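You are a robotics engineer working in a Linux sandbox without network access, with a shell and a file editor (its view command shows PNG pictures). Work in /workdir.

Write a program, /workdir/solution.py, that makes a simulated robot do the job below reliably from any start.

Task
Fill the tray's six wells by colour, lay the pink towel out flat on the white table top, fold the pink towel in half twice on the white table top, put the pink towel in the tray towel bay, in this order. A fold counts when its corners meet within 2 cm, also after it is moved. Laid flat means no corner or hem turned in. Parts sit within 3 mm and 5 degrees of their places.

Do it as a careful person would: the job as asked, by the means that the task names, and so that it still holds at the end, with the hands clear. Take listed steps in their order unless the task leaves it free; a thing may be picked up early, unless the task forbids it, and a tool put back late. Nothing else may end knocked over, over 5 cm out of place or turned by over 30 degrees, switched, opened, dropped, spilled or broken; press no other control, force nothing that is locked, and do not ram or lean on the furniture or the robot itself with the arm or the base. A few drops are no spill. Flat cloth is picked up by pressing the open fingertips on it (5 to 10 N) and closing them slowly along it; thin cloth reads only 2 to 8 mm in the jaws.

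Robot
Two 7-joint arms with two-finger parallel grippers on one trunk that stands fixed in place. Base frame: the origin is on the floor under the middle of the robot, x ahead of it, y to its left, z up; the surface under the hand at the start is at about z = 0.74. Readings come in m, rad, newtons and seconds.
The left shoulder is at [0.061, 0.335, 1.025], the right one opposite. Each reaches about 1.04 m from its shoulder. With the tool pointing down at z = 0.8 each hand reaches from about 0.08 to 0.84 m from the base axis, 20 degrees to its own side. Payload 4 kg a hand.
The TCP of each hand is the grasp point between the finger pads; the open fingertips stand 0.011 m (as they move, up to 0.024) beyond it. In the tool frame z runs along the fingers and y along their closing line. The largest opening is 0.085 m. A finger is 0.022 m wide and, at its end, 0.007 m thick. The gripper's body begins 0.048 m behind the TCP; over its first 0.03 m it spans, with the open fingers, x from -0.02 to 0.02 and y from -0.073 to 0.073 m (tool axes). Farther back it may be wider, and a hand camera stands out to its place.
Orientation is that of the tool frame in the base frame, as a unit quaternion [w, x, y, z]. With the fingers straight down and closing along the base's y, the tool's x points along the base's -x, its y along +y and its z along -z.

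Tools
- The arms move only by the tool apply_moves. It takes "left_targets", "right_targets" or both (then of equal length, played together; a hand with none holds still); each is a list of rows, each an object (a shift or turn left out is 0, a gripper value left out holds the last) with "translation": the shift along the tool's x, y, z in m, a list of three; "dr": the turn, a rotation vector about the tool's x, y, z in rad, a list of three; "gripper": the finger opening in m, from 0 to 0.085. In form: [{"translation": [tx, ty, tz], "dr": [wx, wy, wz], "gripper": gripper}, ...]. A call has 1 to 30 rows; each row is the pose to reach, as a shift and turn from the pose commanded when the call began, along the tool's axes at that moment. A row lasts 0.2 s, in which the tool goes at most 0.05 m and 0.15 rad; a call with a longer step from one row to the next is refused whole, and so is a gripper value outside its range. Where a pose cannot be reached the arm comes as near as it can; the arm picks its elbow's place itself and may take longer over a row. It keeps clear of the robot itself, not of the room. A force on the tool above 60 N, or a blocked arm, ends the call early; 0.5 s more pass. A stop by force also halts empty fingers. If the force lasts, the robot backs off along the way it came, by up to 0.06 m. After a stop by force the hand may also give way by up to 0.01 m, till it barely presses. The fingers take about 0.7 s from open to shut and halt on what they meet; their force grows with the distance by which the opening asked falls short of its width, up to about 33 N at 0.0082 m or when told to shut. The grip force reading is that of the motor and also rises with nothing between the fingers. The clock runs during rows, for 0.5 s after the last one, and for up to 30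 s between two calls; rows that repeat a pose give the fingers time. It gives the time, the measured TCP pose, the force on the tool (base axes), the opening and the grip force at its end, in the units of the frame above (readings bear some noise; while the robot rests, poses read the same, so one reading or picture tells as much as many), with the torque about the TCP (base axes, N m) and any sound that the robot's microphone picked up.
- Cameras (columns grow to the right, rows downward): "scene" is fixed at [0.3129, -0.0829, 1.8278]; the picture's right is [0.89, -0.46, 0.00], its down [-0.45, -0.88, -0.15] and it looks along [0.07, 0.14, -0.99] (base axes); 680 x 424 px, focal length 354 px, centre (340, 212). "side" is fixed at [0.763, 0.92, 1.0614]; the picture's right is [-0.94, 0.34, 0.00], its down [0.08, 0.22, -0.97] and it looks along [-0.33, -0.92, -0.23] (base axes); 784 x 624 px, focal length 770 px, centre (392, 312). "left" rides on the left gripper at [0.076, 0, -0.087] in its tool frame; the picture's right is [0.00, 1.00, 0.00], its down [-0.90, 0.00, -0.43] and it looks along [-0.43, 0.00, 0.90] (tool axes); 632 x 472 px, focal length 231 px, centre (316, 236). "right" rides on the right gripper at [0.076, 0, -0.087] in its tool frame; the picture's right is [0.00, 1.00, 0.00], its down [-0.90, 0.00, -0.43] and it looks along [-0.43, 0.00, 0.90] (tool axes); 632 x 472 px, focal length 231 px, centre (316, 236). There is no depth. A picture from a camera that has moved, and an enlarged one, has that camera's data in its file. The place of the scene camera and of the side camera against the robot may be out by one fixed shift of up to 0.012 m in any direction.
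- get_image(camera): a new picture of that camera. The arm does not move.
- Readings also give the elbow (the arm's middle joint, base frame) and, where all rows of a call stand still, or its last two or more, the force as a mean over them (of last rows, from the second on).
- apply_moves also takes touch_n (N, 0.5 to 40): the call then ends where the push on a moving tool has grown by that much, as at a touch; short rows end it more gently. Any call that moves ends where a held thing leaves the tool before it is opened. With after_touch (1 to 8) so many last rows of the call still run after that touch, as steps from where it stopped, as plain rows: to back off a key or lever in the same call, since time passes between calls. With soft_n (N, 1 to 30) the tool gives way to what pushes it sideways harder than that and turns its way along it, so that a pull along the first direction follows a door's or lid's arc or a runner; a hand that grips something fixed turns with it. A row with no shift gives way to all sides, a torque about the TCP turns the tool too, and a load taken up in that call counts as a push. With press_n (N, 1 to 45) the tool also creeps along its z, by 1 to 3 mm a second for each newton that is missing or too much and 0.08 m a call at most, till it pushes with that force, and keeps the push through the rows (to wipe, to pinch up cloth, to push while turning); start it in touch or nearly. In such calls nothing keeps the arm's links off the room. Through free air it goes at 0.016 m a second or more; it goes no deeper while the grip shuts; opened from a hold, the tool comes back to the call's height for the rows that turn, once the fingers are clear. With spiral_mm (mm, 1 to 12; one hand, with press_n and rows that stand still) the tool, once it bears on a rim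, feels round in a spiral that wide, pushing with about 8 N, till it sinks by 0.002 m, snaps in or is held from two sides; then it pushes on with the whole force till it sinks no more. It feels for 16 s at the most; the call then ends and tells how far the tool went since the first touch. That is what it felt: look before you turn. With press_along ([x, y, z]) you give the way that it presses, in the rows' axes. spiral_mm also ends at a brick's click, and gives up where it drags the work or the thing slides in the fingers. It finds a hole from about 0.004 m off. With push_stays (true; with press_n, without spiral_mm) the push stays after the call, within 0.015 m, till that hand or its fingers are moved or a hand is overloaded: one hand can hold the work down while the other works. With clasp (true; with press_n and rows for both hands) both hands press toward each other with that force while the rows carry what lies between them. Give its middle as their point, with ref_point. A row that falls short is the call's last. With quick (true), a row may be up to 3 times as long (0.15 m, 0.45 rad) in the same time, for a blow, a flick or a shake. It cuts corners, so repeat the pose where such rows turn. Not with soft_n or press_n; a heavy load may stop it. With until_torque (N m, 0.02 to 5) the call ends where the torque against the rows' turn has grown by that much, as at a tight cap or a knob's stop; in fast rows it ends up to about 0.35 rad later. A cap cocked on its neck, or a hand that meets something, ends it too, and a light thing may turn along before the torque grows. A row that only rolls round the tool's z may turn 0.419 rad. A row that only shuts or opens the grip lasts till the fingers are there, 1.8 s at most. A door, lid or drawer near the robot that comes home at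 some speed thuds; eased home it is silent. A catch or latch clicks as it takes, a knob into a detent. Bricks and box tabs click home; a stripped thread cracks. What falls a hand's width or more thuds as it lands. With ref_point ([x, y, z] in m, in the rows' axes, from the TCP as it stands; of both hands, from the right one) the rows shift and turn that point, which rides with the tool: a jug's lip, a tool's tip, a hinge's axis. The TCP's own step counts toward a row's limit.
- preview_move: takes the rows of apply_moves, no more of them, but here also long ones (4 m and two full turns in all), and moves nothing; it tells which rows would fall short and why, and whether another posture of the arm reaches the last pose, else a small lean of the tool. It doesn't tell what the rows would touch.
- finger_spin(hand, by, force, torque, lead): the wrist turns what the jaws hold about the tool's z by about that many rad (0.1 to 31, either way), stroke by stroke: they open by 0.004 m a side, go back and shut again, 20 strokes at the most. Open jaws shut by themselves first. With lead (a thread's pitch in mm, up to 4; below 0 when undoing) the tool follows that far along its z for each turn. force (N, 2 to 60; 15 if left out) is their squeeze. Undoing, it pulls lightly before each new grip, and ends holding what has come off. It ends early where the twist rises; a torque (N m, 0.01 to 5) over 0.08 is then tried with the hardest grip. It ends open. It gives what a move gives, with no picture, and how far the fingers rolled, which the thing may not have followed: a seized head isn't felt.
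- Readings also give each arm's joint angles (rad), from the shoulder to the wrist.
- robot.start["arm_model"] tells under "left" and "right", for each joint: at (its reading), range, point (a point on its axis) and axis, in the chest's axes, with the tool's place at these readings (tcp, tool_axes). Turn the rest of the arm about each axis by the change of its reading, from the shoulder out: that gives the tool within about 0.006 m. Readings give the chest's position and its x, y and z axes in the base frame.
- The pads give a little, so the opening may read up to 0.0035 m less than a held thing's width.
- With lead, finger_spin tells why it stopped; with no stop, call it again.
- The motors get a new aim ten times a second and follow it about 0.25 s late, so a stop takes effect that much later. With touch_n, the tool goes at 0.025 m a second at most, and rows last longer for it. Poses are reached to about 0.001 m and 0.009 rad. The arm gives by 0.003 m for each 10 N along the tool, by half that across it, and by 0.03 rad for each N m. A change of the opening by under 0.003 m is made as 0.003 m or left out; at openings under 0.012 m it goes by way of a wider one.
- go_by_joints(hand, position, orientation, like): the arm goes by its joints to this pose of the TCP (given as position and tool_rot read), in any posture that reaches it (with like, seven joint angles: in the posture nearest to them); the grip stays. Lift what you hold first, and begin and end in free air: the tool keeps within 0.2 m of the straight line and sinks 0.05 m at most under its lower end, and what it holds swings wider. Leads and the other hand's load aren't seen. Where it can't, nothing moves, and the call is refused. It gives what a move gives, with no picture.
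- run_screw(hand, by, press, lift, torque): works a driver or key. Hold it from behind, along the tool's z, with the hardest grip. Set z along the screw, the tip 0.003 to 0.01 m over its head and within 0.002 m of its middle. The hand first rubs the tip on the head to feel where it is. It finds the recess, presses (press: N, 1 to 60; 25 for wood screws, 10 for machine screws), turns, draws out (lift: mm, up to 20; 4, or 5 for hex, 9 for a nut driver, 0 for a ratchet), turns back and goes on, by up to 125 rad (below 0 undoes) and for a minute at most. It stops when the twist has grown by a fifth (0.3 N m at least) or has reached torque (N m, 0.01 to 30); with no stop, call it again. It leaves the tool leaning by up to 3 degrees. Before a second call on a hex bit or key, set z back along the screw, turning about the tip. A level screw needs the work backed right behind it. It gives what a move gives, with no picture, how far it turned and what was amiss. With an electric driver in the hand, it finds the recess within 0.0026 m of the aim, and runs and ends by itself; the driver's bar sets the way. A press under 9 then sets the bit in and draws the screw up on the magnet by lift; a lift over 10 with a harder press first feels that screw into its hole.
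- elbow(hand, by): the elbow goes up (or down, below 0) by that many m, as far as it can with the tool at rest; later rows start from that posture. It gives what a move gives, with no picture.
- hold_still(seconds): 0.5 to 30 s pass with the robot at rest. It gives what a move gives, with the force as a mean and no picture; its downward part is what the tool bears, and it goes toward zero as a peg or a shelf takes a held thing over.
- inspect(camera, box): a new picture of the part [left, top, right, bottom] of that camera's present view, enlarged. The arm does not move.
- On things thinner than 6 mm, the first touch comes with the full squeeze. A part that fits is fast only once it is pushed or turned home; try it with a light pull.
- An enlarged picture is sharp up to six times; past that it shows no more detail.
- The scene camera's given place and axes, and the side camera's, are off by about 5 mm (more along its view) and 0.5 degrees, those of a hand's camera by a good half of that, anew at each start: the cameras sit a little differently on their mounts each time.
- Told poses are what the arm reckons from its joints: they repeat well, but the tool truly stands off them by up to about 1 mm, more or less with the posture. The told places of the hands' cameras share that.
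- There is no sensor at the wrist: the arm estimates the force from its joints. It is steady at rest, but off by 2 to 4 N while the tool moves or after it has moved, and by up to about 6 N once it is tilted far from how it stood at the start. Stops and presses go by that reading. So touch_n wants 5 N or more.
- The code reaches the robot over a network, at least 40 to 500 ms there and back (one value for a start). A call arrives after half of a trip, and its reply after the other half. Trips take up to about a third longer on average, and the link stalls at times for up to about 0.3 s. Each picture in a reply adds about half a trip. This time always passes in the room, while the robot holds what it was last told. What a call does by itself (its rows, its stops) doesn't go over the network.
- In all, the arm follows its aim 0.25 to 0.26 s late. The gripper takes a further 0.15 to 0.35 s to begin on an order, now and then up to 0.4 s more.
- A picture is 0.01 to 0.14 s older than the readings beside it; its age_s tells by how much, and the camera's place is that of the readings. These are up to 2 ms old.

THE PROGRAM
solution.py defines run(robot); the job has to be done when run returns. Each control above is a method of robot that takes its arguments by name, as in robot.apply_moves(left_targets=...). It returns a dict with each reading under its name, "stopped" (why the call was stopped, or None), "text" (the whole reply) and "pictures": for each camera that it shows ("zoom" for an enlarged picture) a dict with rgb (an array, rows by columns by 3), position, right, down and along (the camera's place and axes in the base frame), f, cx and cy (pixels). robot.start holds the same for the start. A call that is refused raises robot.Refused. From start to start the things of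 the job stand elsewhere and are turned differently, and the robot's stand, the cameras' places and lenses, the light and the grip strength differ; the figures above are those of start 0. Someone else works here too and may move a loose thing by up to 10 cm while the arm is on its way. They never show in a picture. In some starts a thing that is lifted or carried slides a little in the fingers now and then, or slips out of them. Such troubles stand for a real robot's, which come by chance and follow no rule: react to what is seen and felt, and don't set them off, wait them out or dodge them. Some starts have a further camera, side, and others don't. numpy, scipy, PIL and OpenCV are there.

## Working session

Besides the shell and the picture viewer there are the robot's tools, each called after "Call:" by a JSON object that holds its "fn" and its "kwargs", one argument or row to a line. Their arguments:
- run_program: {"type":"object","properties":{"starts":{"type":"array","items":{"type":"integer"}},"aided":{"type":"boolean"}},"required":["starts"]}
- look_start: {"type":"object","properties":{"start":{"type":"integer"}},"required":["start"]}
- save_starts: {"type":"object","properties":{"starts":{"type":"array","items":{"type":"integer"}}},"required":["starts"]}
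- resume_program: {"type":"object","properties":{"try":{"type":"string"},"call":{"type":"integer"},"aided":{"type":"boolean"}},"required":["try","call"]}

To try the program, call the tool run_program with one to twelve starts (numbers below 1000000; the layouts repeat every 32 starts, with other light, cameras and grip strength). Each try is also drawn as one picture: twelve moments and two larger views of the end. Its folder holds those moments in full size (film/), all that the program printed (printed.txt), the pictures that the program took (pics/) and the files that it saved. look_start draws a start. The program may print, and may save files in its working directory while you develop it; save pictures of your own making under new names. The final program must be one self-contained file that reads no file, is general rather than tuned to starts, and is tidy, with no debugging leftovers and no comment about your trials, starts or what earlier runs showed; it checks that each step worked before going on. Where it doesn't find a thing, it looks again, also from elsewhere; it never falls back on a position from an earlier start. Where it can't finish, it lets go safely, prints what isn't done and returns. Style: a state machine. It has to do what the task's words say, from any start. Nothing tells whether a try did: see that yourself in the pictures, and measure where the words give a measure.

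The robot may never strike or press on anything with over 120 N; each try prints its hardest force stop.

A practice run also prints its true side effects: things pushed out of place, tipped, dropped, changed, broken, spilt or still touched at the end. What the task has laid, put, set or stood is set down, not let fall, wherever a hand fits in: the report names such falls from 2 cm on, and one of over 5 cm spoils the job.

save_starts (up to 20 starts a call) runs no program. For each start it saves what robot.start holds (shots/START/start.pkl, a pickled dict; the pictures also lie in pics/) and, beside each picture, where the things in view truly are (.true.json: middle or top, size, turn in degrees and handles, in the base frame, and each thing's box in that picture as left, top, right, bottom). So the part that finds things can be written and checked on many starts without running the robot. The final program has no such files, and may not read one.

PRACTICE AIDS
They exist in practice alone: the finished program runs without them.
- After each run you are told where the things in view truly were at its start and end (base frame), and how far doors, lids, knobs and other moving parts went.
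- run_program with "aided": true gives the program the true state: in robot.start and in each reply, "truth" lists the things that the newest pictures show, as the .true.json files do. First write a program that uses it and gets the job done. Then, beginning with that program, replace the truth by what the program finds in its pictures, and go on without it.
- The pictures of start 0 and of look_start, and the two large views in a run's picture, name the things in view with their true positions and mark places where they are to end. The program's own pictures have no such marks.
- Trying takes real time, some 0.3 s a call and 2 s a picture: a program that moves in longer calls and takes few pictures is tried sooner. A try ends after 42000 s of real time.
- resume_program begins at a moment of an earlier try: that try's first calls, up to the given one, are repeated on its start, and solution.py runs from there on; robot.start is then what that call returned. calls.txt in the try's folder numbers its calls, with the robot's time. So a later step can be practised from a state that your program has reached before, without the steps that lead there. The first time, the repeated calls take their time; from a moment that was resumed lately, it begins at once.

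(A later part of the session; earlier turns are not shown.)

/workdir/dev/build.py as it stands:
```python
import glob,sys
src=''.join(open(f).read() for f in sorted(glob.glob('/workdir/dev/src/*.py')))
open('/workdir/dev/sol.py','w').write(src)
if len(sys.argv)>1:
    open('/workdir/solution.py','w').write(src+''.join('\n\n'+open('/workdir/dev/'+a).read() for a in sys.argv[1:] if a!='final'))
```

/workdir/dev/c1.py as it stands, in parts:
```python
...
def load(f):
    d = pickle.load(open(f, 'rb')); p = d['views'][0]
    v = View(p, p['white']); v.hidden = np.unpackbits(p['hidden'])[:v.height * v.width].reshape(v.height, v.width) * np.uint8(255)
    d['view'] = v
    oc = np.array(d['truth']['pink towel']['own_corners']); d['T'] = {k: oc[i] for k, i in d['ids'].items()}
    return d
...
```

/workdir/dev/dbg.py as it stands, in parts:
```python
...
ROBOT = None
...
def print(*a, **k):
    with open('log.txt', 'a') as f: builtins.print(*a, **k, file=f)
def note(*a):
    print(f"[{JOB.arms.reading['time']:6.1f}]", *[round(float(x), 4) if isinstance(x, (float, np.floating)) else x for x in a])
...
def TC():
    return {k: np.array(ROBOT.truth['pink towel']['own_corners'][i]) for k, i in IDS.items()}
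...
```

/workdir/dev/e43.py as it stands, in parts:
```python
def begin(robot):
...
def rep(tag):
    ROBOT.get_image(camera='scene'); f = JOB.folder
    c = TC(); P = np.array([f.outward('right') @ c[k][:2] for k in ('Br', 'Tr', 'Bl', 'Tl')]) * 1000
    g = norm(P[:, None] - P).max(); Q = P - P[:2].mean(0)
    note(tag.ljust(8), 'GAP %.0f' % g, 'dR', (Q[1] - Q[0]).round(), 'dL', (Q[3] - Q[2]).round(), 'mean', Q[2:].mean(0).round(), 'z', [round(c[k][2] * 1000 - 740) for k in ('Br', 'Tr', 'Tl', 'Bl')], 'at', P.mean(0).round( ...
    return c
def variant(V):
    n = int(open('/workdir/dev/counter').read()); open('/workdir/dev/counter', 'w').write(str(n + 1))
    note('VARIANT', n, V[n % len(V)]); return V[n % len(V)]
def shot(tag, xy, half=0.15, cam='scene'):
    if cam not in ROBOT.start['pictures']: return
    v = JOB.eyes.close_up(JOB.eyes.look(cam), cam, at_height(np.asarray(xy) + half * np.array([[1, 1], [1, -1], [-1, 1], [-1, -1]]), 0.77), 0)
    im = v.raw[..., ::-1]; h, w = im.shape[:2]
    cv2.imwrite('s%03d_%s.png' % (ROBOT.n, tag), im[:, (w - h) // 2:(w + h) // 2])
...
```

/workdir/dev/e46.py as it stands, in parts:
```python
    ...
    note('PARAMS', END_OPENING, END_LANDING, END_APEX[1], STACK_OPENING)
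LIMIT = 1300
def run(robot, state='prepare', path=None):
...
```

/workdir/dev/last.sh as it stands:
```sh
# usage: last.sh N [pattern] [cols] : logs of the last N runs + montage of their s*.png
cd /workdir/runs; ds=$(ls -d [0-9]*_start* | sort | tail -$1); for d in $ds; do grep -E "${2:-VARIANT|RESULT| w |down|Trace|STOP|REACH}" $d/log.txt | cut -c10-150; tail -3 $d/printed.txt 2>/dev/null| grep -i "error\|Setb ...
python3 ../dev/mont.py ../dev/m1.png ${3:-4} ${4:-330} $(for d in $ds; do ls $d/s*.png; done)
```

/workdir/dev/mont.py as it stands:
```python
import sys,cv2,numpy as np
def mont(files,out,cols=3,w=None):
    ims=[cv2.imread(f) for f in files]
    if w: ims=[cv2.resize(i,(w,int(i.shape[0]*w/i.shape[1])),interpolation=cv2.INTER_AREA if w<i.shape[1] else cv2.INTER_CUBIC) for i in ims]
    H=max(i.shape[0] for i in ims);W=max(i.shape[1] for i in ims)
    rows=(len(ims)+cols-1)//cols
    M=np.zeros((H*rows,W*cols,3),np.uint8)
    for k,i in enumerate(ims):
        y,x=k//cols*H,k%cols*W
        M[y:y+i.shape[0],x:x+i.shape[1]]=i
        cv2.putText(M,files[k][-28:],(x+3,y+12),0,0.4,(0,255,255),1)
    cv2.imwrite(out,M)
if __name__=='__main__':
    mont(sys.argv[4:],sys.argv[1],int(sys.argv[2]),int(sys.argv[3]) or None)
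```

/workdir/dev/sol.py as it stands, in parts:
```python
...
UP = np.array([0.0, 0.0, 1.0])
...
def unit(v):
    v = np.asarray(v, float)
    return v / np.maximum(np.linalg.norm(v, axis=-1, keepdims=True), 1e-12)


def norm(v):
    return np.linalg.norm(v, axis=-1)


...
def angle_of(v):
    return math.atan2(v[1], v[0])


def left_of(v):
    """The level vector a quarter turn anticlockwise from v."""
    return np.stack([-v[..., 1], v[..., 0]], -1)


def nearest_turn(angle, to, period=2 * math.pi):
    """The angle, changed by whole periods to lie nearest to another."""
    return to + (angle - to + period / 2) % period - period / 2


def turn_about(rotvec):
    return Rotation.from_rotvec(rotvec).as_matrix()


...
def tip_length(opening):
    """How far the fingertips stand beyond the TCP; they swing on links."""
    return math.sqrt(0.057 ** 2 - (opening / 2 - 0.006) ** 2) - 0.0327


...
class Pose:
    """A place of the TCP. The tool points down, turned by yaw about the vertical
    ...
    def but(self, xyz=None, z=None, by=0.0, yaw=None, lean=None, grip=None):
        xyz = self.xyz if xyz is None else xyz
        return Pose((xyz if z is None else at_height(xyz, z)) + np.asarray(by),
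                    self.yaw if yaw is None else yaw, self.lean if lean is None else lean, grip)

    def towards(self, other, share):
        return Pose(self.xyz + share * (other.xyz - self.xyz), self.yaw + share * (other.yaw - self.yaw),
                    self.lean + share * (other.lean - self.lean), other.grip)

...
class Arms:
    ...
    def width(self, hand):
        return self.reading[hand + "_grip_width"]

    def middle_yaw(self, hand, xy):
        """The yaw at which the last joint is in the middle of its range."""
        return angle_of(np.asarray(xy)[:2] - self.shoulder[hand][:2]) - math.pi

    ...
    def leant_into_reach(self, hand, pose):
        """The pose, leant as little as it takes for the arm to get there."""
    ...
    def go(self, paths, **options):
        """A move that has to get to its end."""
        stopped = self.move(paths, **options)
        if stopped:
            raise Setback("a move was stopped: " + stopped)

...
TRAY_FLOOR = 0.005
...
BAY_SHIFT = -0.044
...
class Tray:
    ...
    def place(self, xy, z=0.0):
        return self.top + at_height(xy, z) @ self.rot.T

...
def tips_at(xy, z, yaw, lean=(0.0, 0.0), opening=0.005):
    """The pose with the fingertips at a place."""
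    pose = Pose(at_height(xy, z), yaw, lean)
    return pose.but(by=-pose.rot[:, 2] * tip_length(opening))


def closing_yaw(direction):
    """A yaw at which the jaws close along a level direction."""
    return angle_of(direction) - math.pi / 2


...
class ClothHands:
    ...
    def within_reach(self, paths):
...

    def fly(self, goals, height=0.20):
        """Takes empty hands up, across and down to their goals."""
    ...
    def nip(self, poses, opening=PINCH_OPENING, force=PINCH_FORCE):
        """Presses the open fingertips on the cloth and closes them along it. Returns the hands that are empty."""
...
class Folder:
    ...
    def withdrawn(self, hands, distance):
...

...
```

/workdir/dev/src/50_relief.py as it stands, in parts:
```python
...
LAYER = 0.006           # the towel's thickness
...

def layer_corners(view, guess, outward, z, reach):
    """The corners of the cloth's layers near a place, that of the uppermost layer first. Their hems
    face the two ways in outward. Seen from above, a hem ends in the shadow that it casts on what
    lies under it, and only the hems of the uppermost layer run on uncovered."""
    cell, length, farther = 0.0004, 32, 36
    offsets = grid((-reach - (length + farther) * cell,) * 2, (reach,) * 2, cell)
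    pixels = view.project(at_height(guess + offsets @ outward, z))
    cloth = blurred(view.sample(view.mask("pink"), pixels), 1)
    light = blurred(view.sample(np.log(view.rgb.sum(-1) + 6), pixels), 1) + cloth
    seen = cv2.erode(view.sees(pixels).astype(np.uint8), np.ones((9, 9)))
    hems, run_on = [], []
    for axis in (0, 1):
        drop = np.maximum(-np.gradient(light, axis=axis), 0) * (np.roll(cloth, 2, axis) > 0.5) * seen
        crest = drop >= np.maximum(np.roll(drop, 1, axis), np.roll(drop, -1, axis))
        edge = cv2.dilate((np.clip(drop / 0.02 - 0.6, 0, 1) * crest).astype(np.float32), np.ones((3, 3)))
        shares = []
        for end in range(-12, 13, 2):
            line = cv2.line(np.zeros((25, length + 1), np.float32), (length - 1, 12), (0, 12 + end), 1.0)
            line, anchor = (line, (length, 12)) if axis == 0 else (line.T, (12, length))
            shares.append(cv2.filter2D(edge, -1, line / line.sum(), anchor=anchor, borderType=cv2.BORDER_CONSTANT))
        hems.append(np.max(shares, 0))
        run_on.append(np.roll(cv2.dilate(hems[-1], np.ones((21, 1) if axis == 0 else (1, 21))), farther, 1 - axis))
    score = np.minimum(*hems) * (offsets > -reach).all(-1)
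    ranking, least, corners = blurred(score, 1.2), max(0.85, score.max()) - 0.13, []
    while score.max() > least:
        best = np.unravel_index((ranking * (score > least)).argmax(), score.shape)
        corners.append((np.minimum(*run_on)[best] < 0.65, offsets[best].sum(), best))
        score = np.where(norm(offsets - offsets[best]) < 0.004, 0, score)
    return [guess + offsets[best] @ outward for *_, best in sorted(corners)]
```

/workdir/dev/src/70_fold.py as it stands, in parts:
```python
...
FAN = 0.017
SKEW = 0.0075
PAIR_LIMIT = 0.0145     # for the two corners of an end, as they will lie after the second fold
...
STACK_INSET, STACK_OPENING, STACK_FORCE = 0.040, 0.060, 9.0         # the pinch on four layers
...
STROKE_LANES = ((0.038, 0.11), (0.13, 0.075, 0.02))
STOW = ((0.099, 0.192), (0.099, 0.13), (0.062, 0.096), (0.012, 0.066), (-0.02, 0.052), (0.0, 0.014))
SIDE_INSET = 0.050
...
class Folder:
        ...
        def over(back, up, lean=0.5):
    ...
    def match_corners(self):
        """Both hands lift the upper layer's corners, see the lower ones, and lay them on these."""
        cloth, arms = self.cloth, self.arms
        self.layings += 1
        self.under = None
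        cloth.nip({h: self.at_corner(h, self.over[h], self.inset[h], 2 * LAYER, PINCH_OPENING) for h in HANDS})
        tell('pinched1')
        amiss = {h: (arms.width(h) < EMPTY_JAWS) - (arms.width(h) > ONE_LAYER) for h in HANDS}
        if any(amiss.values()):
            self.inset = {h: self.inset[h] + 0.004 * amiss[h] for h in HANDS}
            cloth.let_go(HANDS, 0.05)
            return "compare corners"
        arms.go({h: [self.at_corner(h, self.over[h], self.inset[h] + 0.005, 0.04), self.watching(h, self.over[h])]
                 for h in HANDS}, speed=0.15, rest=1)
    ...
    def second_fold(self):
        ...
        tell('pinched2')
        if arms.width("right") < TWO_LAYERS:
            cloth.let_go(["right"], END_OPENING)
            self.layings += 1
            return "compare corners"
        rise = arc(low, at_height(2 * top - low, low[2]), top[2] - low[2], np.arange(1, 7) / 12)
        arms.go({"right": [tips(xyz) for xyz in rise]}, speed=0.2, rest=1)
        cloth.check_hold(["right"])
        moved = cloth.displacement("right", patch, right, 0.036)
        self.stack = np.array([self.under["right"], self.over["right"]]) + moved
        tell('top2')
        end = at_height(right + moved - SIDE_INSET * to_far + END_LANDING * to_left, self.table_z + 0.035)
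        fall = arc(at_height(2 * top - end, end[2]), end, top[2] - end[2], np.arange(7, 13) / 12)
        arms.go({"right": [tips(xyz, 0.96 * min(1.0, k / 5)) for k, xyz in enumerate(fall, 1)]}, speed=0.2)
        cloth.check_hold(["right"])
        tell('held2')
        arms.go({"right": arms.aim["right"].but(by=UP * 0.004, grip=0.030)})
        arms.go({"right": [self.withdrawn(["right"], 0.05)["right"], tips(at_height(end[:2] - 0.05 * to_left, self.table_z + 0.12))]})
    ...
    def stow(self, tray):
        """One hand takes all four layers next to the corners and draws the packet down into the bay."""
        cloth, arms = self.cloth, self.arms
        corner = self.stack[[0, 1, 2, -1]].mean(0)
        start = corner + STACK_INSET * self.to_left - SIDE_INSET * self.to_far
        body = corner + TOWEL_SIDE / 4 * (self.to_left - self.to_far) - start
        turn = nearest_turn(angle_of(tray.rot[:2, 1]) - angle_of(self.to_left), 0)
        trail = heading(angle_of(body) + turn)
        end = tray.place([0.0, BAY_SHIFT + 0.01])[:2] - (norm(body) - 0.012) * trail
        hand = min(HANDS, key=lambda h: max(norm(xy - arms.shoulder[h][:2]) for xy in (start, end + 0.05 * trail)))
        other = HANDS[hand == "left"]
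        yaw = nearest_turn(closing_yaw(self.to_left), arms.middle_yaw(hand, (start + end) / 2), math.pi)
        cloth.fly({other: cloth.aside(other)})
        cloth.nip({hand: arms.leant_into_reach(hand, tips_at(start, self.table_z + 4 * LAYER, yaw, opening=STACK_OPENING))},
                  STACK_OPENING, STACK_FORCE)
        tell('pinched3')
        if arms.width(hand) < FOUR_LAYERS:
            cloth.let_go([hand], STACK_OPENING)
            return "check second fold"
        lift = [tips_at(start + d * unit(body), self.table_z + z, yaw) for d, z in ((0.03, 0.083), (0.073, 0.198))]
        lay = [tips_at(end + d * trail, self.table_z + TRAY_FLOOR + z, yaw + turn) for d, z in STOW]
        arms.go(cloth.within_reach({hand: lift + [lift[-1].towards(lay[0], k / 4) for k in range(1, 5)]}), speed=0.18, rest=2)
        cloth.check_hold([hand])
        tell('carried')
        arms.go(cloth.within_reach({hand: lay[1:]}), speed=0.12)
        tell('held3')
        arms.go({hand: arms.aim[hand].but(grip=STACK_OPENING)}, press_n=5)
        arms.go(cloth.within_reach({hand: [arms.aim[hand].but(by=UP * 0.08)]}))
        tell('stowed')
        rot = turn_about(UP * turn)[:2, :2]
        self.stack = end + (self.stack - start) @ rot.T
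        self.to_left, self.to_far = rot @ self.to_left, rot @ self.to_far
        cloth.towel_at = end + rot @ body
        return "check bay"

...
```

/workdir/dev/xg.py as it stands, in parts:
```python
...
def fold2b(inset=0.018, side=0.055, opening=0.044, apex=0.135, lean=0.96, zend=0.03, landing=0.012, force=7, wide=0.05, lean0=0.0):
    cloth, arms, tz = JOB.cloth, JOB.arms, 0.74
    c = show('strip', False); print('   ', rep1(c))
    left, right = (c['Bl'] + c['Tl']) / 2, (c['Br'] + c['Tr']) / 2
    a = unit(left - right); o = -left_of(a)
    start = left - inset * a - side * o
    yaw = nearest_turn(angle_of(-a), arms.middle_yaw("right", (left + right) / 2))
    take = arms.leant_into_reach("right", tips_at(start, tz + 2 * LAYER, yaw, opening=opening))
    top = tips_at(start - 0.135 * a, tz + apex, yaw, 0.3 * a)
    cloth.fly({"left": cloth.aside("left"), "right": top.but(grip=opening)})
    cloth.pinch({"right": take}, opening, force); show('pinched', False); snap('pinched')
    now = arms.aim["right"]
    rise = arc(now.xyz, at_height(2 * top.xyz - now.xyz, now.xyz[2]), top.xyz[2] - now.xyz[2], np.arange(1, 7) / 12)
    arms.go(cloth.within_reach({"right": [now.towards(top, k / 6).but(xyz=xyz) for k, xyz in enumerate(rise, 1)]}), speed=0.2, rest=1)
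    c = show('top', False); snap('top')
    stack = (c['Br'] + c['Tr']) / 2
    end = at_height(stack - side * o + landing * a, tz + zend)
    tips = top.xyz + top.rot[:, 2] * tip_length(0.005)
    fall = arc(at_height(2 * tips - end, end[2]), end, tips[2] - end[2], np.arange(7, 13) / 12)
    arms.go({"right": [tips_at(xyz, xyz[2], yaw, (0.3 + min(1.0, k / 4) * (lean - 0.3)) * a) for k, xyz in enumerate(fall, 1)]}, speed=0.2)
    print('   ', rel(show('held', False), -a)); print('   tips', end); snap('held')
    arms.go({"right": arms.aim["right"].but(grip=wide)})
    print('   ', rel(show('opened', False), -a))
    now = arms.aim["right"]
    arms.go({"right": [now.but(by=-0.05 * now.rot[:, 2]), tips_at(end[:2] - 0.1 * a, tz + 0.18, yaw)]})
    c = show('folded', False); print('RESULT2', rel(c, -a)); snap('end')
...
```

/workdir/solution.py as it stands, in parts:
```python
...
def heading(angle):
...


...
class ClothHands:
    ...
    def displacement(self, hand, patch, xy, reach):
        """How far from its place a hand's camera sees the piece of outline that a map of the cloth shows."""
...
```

View /workdir/dev/m1.png

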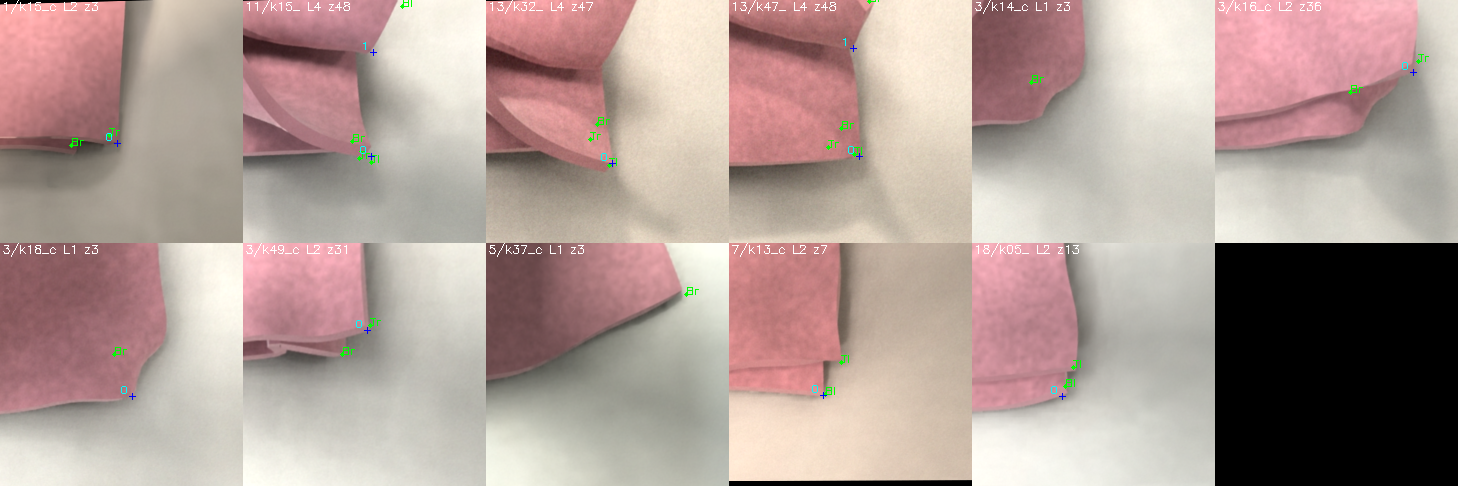

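```bash
cd /workdir/dev; cat > c2.py <<'EOT'
from c1 import *
import re
src = open('src/50_relief.py').read(); src = src[src.index('def layer_corners'):]
D = []
for f in sorted(glob.glob('../runs/053_*/k*_corner.pkl') + glob.glob('../runs/062_*/k*_corner.pkl')):
    d = load(f); L = d['layers']; true = d['T']['Bl' if L >= 3 else 'BT'[L - 1] + ('l' if d['outward'][0][1] > 0 else 'r')]
    if true[2] < 0.775 and norm(true[:2] - d['guess']) < 0.034: D.append((f, d, true))
for drop, off, least in ((0.02, 0.6, 0.13), (0.02, 0.6, 0.3), (0.014, 0.6, 0.13), (0.014, 0.6, 0.25), (0.01, 0.7, 0.15), (0.008, 0.8, 0.15)):
    g = dict(vars(sol)); exec(src.replace('drop / 0.02 - 0.6', f'drop / {drop} - {off}').replace('- 0.13', f'- {least}'), g)
    bad = []; E = []
    for f, d, true in D:
        c = g['layer_corners'](d['view'], d['guess'], d['outward'], 0.74 + d['layers'] * LAYER, d['reach'])
        e = norm(c[0] - true[:2]) if c else 1; E.append(e)
        if e > 0.0055: bad.append(f.split('start')[1][:6] + ':%.0f' % (e * 1000))
    print(drop, off, least, len(D), 'median %.2f' % (np.median(E) * 1000), bad, flush=True)
EOT
python3 c2.py
```

```text
0.02 0.6 0.13 221 median 2.12 ['1/k15_:6', '3/k14_:1000', '3/k18_:16', '3/k49_:8', '7/k13_:15', '18/k05:10']
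0.02 0.6 0.3 221 median 2.12 ['1/k15_:6', '3/k14_:14', '3/k18_:16', '3/k49_:8', '7/k08_:21', '7/k09_:19', '18/k05:9']
0.014 0.6 0.13 221 median 2.07 ['1/k15_:6', '3/k14_:1000', '3/k18_:16', '3/k49_:8', '7/k08_:21']
0.014 0.6 0.25 221 median 2.08 ['1/k15_:6', '3/k14_:1000', '3/k18_:16', '3/k49_:8', '5/k30_:21', '7/k08_:21']
0.01 0.7 0.15 221 median 2.14 ['0/k15_:7', '1/k15_:6', '11/k09:18', '3/k14_:1000', '3/k18_:16', '3/k49_:8', '18/k10:19', '18/k12:36']
0.008 0.8 0.15 221 median 2.15 ['0/k11_:11', '0/k15_:7', '0/k33_:16', '1/k15_:6', '1/k43_:8', '11/k07:18', '11/k08:19', '11/k09:18', '3/k14_:1000', '3/k18_:16', '3/k49_:8', '7/k07_:19', '7/k09_:19', '7/k15_:21', '18/k06:14', '18/k10:6', '18/k12:31']
```

```bash
cd /workdir/dev; sed -i 's|drop / 0.02 - 0.6|drop / 0.014 - 0.6|' src/50_relief.py; cat > e48.py <<'EOT'
CANDS = ['062_start18/k12', '053_start5/k16', '051_start18/k04']
def stow_y(path, press=5, opening=0.06, force=9, inset=0.04, side=0.05, hand='right', diag=0.6):
    f, cloth, arms, tray, tz = JOB.folder, JOB.cloth, JOB.arms, JOB.wells.tray, 0.74
    c = rep('before'); mid = np.mean([v[:2] for v in c.values()], 0)
    start = mid + inset * f.to_left - side * f.to_far
    body = mid + 0.078 * (f.to_left - f.to_far) - start
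    turn = nearest_turn(angle_of(tray.rot[:2, 1]) - angle_of(f.to_left), 0)
    rot = turn_about(UP * turn)[:2, :2]; L = rot @ f.to_left; N = left_of(L)
    end = tray.place([0.0, BAY_SHIFT + 0.006])[:2] - rot @ body
    yaw = nearest_turn(closing_yaw(f.to_left), arms.middle_yaw(hand, (start + end) / 2), math.pi)
    cloth.nip({hand: arms.leant_into_reach(hand, tips_at(start, tz + 4 * LAYER, yaw, opening=opening))}, opening, force)
    note('w', arms.width(hand))
    floor = tz + TRAY_FLOOR
    lift = [tips_at(start + d * unit(body), tz + z, yaw) for d, z in ((0.03, 0.083), (0.073, 0.198))]
    lay = [tips_at(end + d * L + max(d, 0) * diag * N, floor + z, yaw + turn, -ln * L) for d, z, ln in ((0.075, 0.192, 0), (0.075, 0.13, 0), *path)]
    arms.go(cloth.within_reach({hand: lift + [lift[-1].towards(lay[0], j / 4) for j in range(1, 5)] + lay[1:2]}), speed=0.18, rest=2)
    for pose in lay[2:]:
        arms.go(cloth.within_reach({hand: [pose]}), speed=0.12)
        ROBOT.get_image(camera='scene'); c = TC(); p = arms.pose(hand); t = p.xyz + p.rot[:, 2] * tip_length(0.014)
        note('step', 'tips %.0f z%.0f |' % ((t[:2] - end) @ L * 1000, (t[2] - floor) * 1000), *['%s %.0f %.0f z%.0f' % (k, (c[k][:2] - end) @ L * 1000, (c[k][:2] - end) @ N * 1000, (c[k][2] - floor) * 1000) for k in ('Br', 'Tr', 'Tl', 'Bl')])
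    arms.go({hand: arms.aim[hand].but(grip=opening)}, **(dict(press_n=press) if press else {}))
    arms.go(cloth.within_reach({hand: [f.withdrawn([hand], 0.08)[hand]]}))
    rep('RESULT'); cloth.fly({hand: Pose([0.5, -0.25, 1.0], yaw)}); shot('end', tray.place([0.0, BAY_SHIFT])[:2], 0.11)
V = [dict(path=((0.048, 0.096, 0), (0.012, 0.066, 0), (-0.02, 0.045, 0), (-0.04, 0.036, 0), (0.005, 0.03, 0), (0.005, 0.014, 0))),
     dict(path=((0.048, 0.096, 0.3), (0.012, 0.066, 0.7), (-0.012, 0.047, 0.7), (0.005, 0.026, 0.4), (0.005, 0.014, 0))),
     dict(path=((0.048, 0.096, 0.3), (0.012, 0.066, 0.7), (-0.02, 0.047, 0.7), (-0.035, 0.04, 0.7), (0.005, 0.03, 0.3), (0.005, 0.014, 0)))]
def run(robot):
    begin(robot)
    stow_y(**variant(V))
EOT
echo 0 > counter; python3 build.py dbg.py e43.py e48.py
```

```text
(no output)
```

Call:
{"fn": "resume_program", "kwargs": {
  "try": "062_start18",
  "call": 405,
  "aided": true
}}

```text
start 18: the program ran to its end; ended at 543 s after 28 calls; force stops 0; side effects: none; picture: runs/063_start18/film.png
truly, at the start (base frame, m): green mask cup middle [0.57, 0.319, 0.763], turned -73.0 degrees; orange scrub pot middle [0.599, 0.221, 0.765], turned -73.0 degrees; blue toner flask middle [0.617, 0.027, 0.783], turned -94.0 degrees; black charcoal tub middle [0.512, 0.017, 0.766], turned 38.0 degrees; red balm stick middle [0.565, 0.097, 0.771], turned 84.0 degrees; purple face roller middle [0.81, 0.39, 0.796], turned 39.0 degrees; pink towel middle [0.79, 0.198, 0.759], its own corners [[0.803, 0.211, 0.743], [0.9, 0.153, 0.748], [0.688, 0.125, 0.743], [0.773, 0.325, 0.744]], 36% lying open; white table top top [0.608, -0.256, 0.74], turned 90.0 degrees; tray towel bay top [0.39, 0.225, 0.745], turned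 90.0 degrees; roller holder middle [0.648, 0.393, 0.753], turned -90.0 degrees; facial tray middle [0.39, 0.269, 0.752], turned -90.0 degrees
truly, at the end (base frame, m): green mask cup middle [0.463, 0.373, 0.768], turned -74.0 degrees; orange scrub pot middle [0.402, 0.392, 0.77], turned -44.0 degrees; blue toner flask middle [0.36, 0.35, 0.788], turned -93.0 degrees; black charcoal tub middle [0.305, 0.366, 0.771], turned 68.0 degrees; red balm stick middle [0.341, 0.398, 0.776], turned 144.0 degrees; purple face roller middle [0.411, 0.344, 0.801], turned 0.0 degrees; pink towel middle [0.396, 0.219, 0.758], its own corners [[0.466, 0.15, 0.754], [0.477, 0.158, 0.748], [0.469, 0.164, 0.764], [0.474, 0.149, 0.759]], 25% lying open; white table top top [0.608, -0.256, 0.74], turned 90.0 degrees; tray towel bay top [0.39, 0.224, 0.745], turned 90.0 degrees; facial tray middle [0.39, 0.268, 0.752], turned -90.0 degrees
```

Call:
{"fn": "resume_program", "kwargs": {
  "try": "062_start18",
  "call": 405,
  "aided": true
}}

```text
start 18: the program ran to its end; ended at 541 s after 26 calls; force stops 0; side effects: none; picture: runs/064_start18/film.png
truly, at the start (base frame, m): green mask cup middle [0.57, 0.319, 0.763], turned -73.0 degrees; orange scrub pot middle [0.599, 0.221, 0.765], turned -73.0 degrees; blue toner flask middle [0.617, 0.027, 0.783], turned -94.0 degrees; black charcoal tub middle [0.512, 0.017, 0.766], turned 38.0 degrees; red balm stick middle [0.565, 0.097, 0.771], turned 84.0 degrees; purple face roller middle [0.81, 0.39, 0.796], turned 39.0 degrees; pink towel middle [0.79, 0.198, 0.759], its own corners [[0.803, 0.211, 0.743], [0.9, 0.153, 0.748], [0.688, 0.125, 0.743], [0.773, 0.325, 0.744]], 36% lying open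; white table top top [0.608, -0.256, 0.74], turned 90.0 degrees; tray towel bay top [0.39, 0.225, 0.745], turned 90.0 degrees; roller holder middle [0.648, 0.393, 0.753], turned -90.0 degrees; facial tray middle [0.39, 0.269, 0.752], turned -90.0 degrees
truly, at the end (base frame, m): green mask cup middle [0.463, 0.373, 0.768], turned -74.0 degrees; orange scrub pot middle [0.402, 0.392, 0.77], turned -44.0 degrees; blue toner flask middle [0.36, 0.35, 0.788], turned -93.0 degrees; black charcoal tub middle [0.305, 0.366, 0.771], turned 68.0 degrees; red balm stick middle [0.341, 0.398, 0.776], turned 144.0 degrees; purple face roller middle [0.411, 0.344, 0.801], turned 0.0 degrees; pink towel middle [0.397, 0.218, 0.758], its own corners [[0.464, 0.145, 0.755], [0.476, 0.147, 0.748], [0.467, 0.165, 0.766], [0.474, 0.148, 0.759]], 25% lying open; white table top top [0.608, -0.256, 0.74], turned 90.0 degrees; tray towel bay top [0.39, 0.224, 0.745], turned 90.0 degrees; facial tray middle [0.39, 0.268, 0.752], turned -90.0 degrees
```

Call:
{"fn": "resume_program", "kwargs": {
  "try": "062_start18",
  "call": 405,
  "aided": true
}}

```text
start 18: the program ran to its end; ended at 543 s after 28 calls; force stops 0; side effects: none; picture: runs/065_start18/film.png
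truly, at the start (base frame, m): green mask cup middle [0.57, 0.319, 0.763], turned -73.0 degrees; orange scrub pot middle [0.599, 0.221, 0.765], turned -73.0 degrees; blue toner flask middle [0.617, 0.027, 0.783], turned -94.0 degrees; black charcoal tub middle [0.512, 0.017, 0.766], turned 38.0 degrees; red balm stick middle [0.565, 0.097, 0.771], turned 84.0 degrees; purple face roller middle [0.81, 0.39, 0.796], turned 39.0 degrees; pink towel middle [0.79, 0.198, 0.759], its own corners [[0.803, 0.211, 0.743], [0.9, 0.153, 0.748], [0.688, 0.125, 0.743], [0.773, 0.325, 0.744]], 36% lying open; white table top top [0.608, -0.256, 0.74], turned 90.0 degrees; tray towel bay top [0.39, 0.225, 0.745], turned 90.0 degrees; roller holder middle [0.648, 0.393, 0.753], turned -90.0 degrees; facial tray middle [0.39, 0.269, 0.752], turned -90.0 degrees
truly, at the end (base frame, m): green mask cup middle [0.463, 0.373, 0.768], turned -74.0 degrees; orange scrub pot middle [0.402, 0.392, 0.77], turned -44.0 degrees; blue toner flask middle [0.36, 0.35, 0.788], turned -93.0 degrees; black charcoal tub middle [0.305, 0.366, 0.771], turned 68.0 degrees; red balm stick middle [0.341, 0.398, 0.776], turned 144.0 degrees; purple face roller middle [0.411, 0.344, 0.801], turned 0.0 degrees; pink towel middle [0.396, 0.218, 0.759], its own corners [[0.462, 0.142, 0.748], [0.475, 0.196, 0.751], [0.468, 0.159, 0.764], [0.47, 0.14, 0.753]], 25% lying open; white table top top [0.608, -0.256, 0.74], turned 90.0 degrees; tray towel bay top [0.39, 0.224, 0.745], turned 90.0 degrees; facial tray middle [0.39, 0.268, 0.752], turned -90.0 degrees
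```

```bash
cd /workdir/dev; bash last.sh 3 'before|RESULT| w |step|Trace|STOP|REACH' 3 300
```

```text
before   GAP 18 dR [ 12. -12.] dL [10.  6.] mean [-5.  6.] z [3, 9, 12, 19] at [197. 609.]
w 0.0164
step tips 48 z96 | Br 47 -29 z71 Tr 32 -21 z75 Tl 24 -27 z91 Bl 26 -13 z110
step tips 12 z67 | Br 11 -50 z41 Tr -4 -42 z45 Tl -12 -48 z62 Bl -10 -34 z80
step tips -19 z46 | Br -21 -58 z20 Tr -35 -50 z24 Tl -44 -55 z41 Bl -42 -41 z60
step tips -40 z36 | Br -43 -57 z11 Tr -57 -49 z15 Tl -65 -55 z31 Bl -62 -41 z50
step tips 5 z30 | Br 0 -54 z5 Tr -13 -46 z10 Tl -19 -52 z25 Bl -17 -38 z44
step tips 6 z17 | Br -5 -56 z3 Tr -17 -45 z9 Tl -19 -51 z18 Bl -15 -39 z32
RESULT   GAP 16 dR [  8. -11.] dL [15.  5.] mean [-2. -0.] z [8, 14, 19, 24] at [-168.  467.]
before   GAP 18 dR [ 12. -12.] dL [10.  6.] mean [-5.  6.] z [3, 9, 12, 19] at [197. 609.]
w 0.0176
step tips 52 z95 | Br 48 -32 z71 Tr 34 -24 z76 Tl 31 -31 z92 Bl 35 -14 z115
step tips 21 z63 | Br 15 -60 z44 Tr 2 -51 z51 Tl 0 -56 z69 Bl 9 -36 z90
step tips -6 z43 | Br -15 -65 z23 Tr -27 -57 z32 Tl -27 -63 z49 Bl -16 -43 z71
step tips 7 z26 | Br -6 -57 z3 Tr -14 -49 z9 Tl -16 -57 z23 Bl -6 -41 z48
step tips 6 z18 | Br -13 -58 z3 Tr -19 -49 z9 Tl -16 -54 z16 Bl -14 -39 z36
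RESULT   GAP 20 dR [  2. -12.] dL [17.  7.] mean [-11.   0.] z [8, 15, 19, 26] at [-164.  466.]
before   GAP 18 dR [ 12. -12.] dL [10.  6.] mean [-5.  6.] z [3, 9, 12, 19] at [197. 609.]
w 0.0168
step tips 53 z95 | Br 48 -32 z71 Tr 35 -24 z77 Tl 31 -31 z93 Bl 35 -14 z117
step tips 21 z62 | Br 15 -58 z42 Tr 2 -51 z52 Tl 1 -56 z69 Bl 9 -35 z91
step tips -15 z44 | Br -16 -63 z18 Tr -36 -57 z31 Tl -35 -63 z49 Bl -24 -43 z72
step tips -30 z38 | Br -34 -61 z11 Tr -53 -55 z23 Tl -51 -62 z41 Bl -39 -42 z65
step tips 6 z29 | Br 5 -55 z5 Tr -16 -47 z7 Tl -17 -55 z23 Bl -7 -40 z50
step tips 6 z20 | Br 6 -55 z3 Tr -21 -46 z6 Tl -20 -53 z15 Bl -13 -39 z38
RESULT   GAP 56 dR [ 54. -12.] dL [19.  3.] mean [19.  1.] z [11, 8, 13, 24] at [-172.  464.]
```

View /workdir/dev/m1.png

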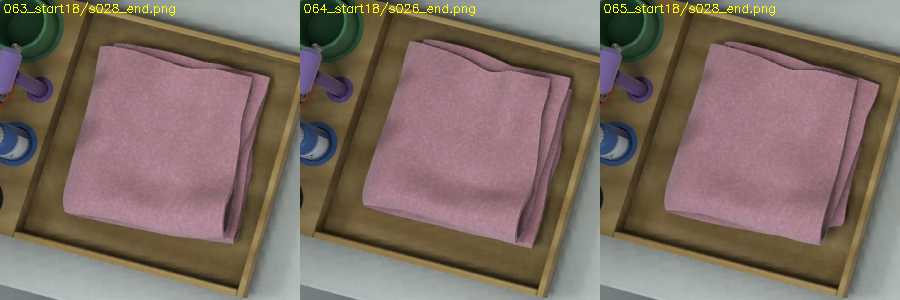

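```bash
cd /workdir/dev; python3 - <<'EOT'
s = open('e48.py').read()
a = s.index('V = ['); b = s.index('def run')
s = s[:a] + '''V = [dict(path=((0.048, 0.096, 0), (0.0, 0.066, 0), (-0.04, 0.044, 0), (-0.02, 0.026, 0), (0.008, 0.018, 0))),
     dict(path=((0.048, 0.096, 0), (0.0, 0.066, 0), (-0.03, 0.044, 0), (-0.016, 0.026, 0), (0.008, 0.018, 0)), wide=0.07, press=7),
     dict(path=((0.048, 0.096, 0), (0.0, 0.066, 0), (-0.04, 0.044, 0), (-0.02, 0.026, 0), (0.008, 0.018, 0)), press=0)]
''' + s[b:]
s = s.replace("diag=0.6)", "diag=0.6, wide=0.06)").replace(".but(grip=opening)}", ".but(grip=wide)}").replace("for pose in lay[2:]:\n        arms.go(cloth.within_reach({hand: [pose]}), speed=0.12)", "for poses in (lay[2:5], lay[5:]):\n        arms.go(cloth.within_reach({hand: poses}), speed=0.1)")
open('e48.py', 'w').write(s)
EOT
echo 0 > counter; python3 build.py dbg.py e43.py e48.py
```

```text
(no output)
```

Call:
{"fn": "resume_program", "kwargs": {
  "try": "062_start18",
  "call": 405,
  "aided": true
}}

```text
start 18: the program ran to its end; ended at 539 s after 20 calls; force stops 0; side effects: none; picture: runs/066_start18/film.png
truly, at the start (base frame, m): green mask cup middle [0.57, 0.319, 0.763], turned -73.0 degrees; orange scrub pot middle [0.599, 0.221, 0.765], turned -73.0 degrees; blue toner flask middle [0.617, 0.027, 0.783], turned -94.0 degrees; black charcoal tub middle [0.512, 0.017, 0.766], turned 38.0 degrees; red balm stick middle [0.565, 0.097, 0.771], turned 84.0 degrees; purple face roller middle [0.81, 0.39, 0.796], turned 39.0 degrees; pink towel middle [0.79, 0.198, 0.759], its own corners [[0.803, 0.211, 0.743], [0.9, 0.153, 0.748], [0.688, 0.125, 0.743], [0.773, 0.325, 0.744]], 36% lying open; white table top top [0.608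, -0.256, 0.74], turned 90.0 degrees; tray towel bay top [0.39, 0.225, 0.745], turned 90.0 degrees; roller holder middle [0.648, 0.393, 0.753], turned -90.0 degrees; facial tray middle [0.39, 0.269, 0.752], turned -90.0 degrees
truly, at the end (base frame, m): green mask cup middle [0.463, 0.373, 0.768], turned -74.0 degrees; orange scrub pot middle [0.402, 0.392, 0.77], turned -44.0 degrees; blue toner flask middle [0.36, 0.35, 0.788], turned -93.0 degrees; black charcoal tub middle [0.305, 0.366, 0.771], turned 68.0 degrees; red balm stick middle [0.341, 0.398, 0.776], turned 144.0 degrees; purple face roller middle [0.411, 0.344, 0.801], turned 0.0 degrees; pink towel middle [0.39, 0.223, 0.758], its own corners [[0.463, 0.155, 0.754], [0.473, 0.162, 0.748], [0.466, 0.172, 0.765], [0.471, 0.154, 0.759]], 26% lying open; white table top top [0.608, -0.256, 0.74], turned 90.0 degrees; tray towel bay top [0.39, 0.224, 0.745], turned 90.0 degrees; facial tray middle [0.39, 0.268, 0.752], turned -90.0 degrees
```

Call:
{"fn": "resume_program", "kwargs": {
  "try": "062_start18",
  "call": 405,
  "aided": true
}}

```text
start 18: the program ran to its end; ended at 539 s after 20 calls; force stops 0; side effects: none; picture: runs/067_start18/film.png
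truly, at the start (base frame, m): green mask cup middle [0.57, 0.319, 0.763], turned -73.0 degrees; orange scrub pot middle [0.599, 0.221, 0.765], turned -73.0 degrees; blue toner flask middle [0.617, 0.027, 0.783], turned -94.0 degrees; black charcoal tub middle [0.512, 0.017, 0.766], turned 38.0 degrees; red balm stick middle [0.565, 0.097, 0.771], turned 84.0 degrees; purple face roller middle [0.81, 0.39, 0.796], turned 39.0 degrees; pink towel middle [0.79, 0.198, 0.759], its own corners [[0.803, 0.211, 0.743], [0.9, 0.153, 0.748], [0.688, 0.125, 0.743], [0.773, 0.325, 0.744]], 36% lying open; white table top top [0.608, -0.256, 0.74], turned 90.0 degrees; tray towel bay top [0.39, 0.225, 0.745], turned 90.0 degrees; roller holder middle [0.648, 0.393, 0.753], turned -90.0 degrees; facial tray middle [0.39, 0.269, 0.752], turned -90.0 degrees
truly, at the end (base frame, m): green mask cup middle [0.463, 0.373, 0.768], turned -74.0 degrees; orange scrub pot middle [0.402, 0.392, 0.77], turned -44.0 degrees; blue toner flask middle [0.36, 0.35, 0.788], turned -93.0 degrees; black charcoal tub middle [0.305, 0.366, 0.771], turned 68.0 degrees; red balm stick middle [0.341, 0.398, 0.776], turned 144.0 degrees; purple face roller middle [0.411, 0.344, 0.801], turned 0.0 degrees; pink towel middle [0.391, 0.22, 0.758], its own corners [[0.462, 0.151, 0.754], [0.473, 0.16, 0.748], [0.466, 0.166, 0.764], [0.471, 0.151, 0.759]], 26% lying open; white table top top [0.608, -0.256, 0.74], turned 90.0 degrees; tray towel bay top [0.39, 0.224, 0.745], turned 90.0 degrees; facial tray middle [0.39, 0.268, 0.752], turned -90.0 degrees
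```

Call:
{"fn": "resume_program", "kwargs": {
  "try": "062_start18",
  "call": 405,
  "aided": true
}}

```text
start 18: the program ran to its end; ended at 540 s after 20 calls; force stops 0; side effects: none; picture: runs/068_start18/film.png
truly, at the start (base frame, m): green mask cup middle [0.57, 0.319, 0.763], turned -73.0 degrees; orange scrub pot middle [0.599, 0.221, 0.765], turned -73.0 degrees; blue toner flask middle [0.617, 0.027, 0.783], turned -94.0 degrees; black charcoal tub middle [0.512, 0.017, 0.766], turned 38.0 degrees; red balm stick middle [0.565, 0.097, 0.771], turned 84.0 degrees; purple face roller middle [0.81, 0.39, 0.796], turned 39.0 degrees; pink towel middle [0.79, 0.198, 0.759], its own corners [[0.803, 0.211, 0.743], [0.9, 0.153, 0.748], [0.688, 0.125, 0.743], [0.773, 0.325, 0.744]], 36% lying open; white table top top [0.608, -0.256, 0.74], turned 90.0 degrees; tray towel bay top [0.39, 0.225, 0.745], turned 90.0 degrees; roller holder middle [0.648, 0.393, 0.753], turned -90.0 degrees; facial tray middle [0.39, 0.269, 0.752], turned -90.0 degrees
truly, at the end (base frame, m): green mask cup middle [0.463, 0.373, 0.768], turned -74.0 degrees; orange scrub pot middle [0.402, 0.392, 0.77], turned -44.0 degrees; blue toner flask middle [0.36, 0.35, 0.788], turned -93.0 degrees; black charcoal tub middle [0.305, 0.366, 0.771], turned 68.0 degrees; red balm stick middle [0.341, 0.398, 0.776], turned 144.0 degrees; purple face roller middle [0.411, 0.344, 0.801], turned 0.0 degrees; pink towel middle [0.395, 0.216, 0.759], its own corners [[0.461, 0.145, 0.754], [0.472, 0.149, 0.748], [0.466, 0.159, 0.765], [0.469, 0.143, 0.759]], 25% lying open; white table top top [0.608, -0.256, 0.74], turned 90.0 degrees; tray towel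 bay top [0.39, 0.224, 0.745], turned 90.0 degrees; facial tray middle [0.39, 0.268, 0.752], turned -90.0 degrees
```

```bash
cd /workdir/dev; bash last.sh 3 'RESULT| w |step|Trace|STOP|REACH' 3 300
```

```text
w 0.0176
step tips -40 z44 | Br -40 -57 z17 Tr -54 -49 z21 Tl -62 -56 z37 Bl -61 -42 z59
step tips 9 z19 | Br -8 -52 z3 Tr -16 -43 z9 Tl -16 -50 z17 Bl -14 -37 z35
RESULT   GAP 19 dR [  7. -10.] dL [18.  5.] mean [-5.  0.] z [8, 14, 19, 25] at [-174.  464.]
w 0.0176
step tips -29 z45 | Br -30 -57 z17 Tr -44 -49 z21 Tl -52 -56 z36 Bl -51 -42 z59
step tips 8 z19 | Br -7 -52 z3 Tr -16 -43 z9 Tl -17 -50 z18 Bl -14 -36 z35
RESULT   GAP 16 dR [  9. -11.] dL [15.  5.] mean [-3.  1.] z [8, 14, 19, 24] at [-170.  463.]
w 0.0164
step tips -40 z44 | Br -42 -58 z19 Tr -56 -50 z22 Tl -64 -55 z39 Bl -62 -42 z58
step tips 8 z19 | Br -7 -54 z3 Tr -14 -45 z9 Tl -16 -50 z19 Bl -13 -37 z34
RESULT   GAP 16 dR [  4. -11.] dL [16.  3.] mean [-4.  1.] z [8, 14, 19, 25] at [-162.  463.]
```

```bash
cd /workdir/dev
python3 - <<'EOT'
def sub(f, a, b, n=1):
    s = open(f).read(); assert s.count(a) >= 1, (f, a); open(f, 'w').write(s.replace(a, b, n))
f = 'src/70_fold.py'
sub(f, "STOW = ((0.099, 0.192), (0.099, 0.13), (0.062, 0.096), (0.012, 0.066), (-0.02, 0.052), (0.0, 0.014))",
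 "STOW = ((0.075, 0.192), (0.075, 0.13), (0.048, 0.096), (0.0, 0.066), (-0.03, 0.044), (-0.016, 0.026), (0.008, 0.018))")
sub(f, '''        trail = heading(angle_of(body) + turn)
        end = tray.place([0.0, BAY_SHIFT + 0.01])[:2] - (norm(body) - 0.012) * trail
''', '''        rot = turn_about(UP * turn)[:2, :2]
        along, across = rot @ self.to_left, rot @ self.to_far
        end = tray.place([0.0, BAY_SHIFT + 0.007])[:2] - rot @ body
''')
sub(f, "for xy in (start, end + 0.05 * trail)", "for xy in (start, end + 0.05 * along)")
sub(f, "tips_at(end + d * trail, self.table_z", "tips_at(end + d * along - 0.6 * max(d, 0) * across, self.table_z")
sub(f, "lay[1:]}), speed=0.12)", "lay[1:]}), speed=0.1)")
sub(f, "but(grip=STACK_OPENING)}, press_n=5)", "but(grip=STACK_OPENING + 0.01)}, press_n=7)")
sub(f, '''        rot = turn_about(UP * turn)[:2, :2]
        self.stack = end + (self.stack - start) @ rot.T
        self.to_left, self.to_far = rot @ self.to_left, rot @ self.to_far
''', '''        self.stack = end + (self.stack - start) @ rot.T
        self.to_left, self.to_far = along, across
''')
sub(f, '''            self.layings += 1
            return "compare corners"
        rise''', '''            self.under, self.over = None, {h: xy + 0.01 * to_left for h, xy in self.over.items()}
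            return "compare corners"
        rise''')
sub(f, '''        moved = cloth.displacement("right", patch, right, 0.036)
''', '''        moved = 0.02 * to_left + cloth.displacement("right", patch, right + 0.02 * to_left, 0.03)
''')
sub(f, "SKEW = 0.0075", "SKEW = 0.0085")
EOT
python3 build.py dbg.py e46.py; sed -i 's/^LIMIT = 1300/LIMIT = 1400/' ../solution.py; python3 -c "import ast;ast.parse(open('../solution.py').read())"
```

```text
(no output)
```

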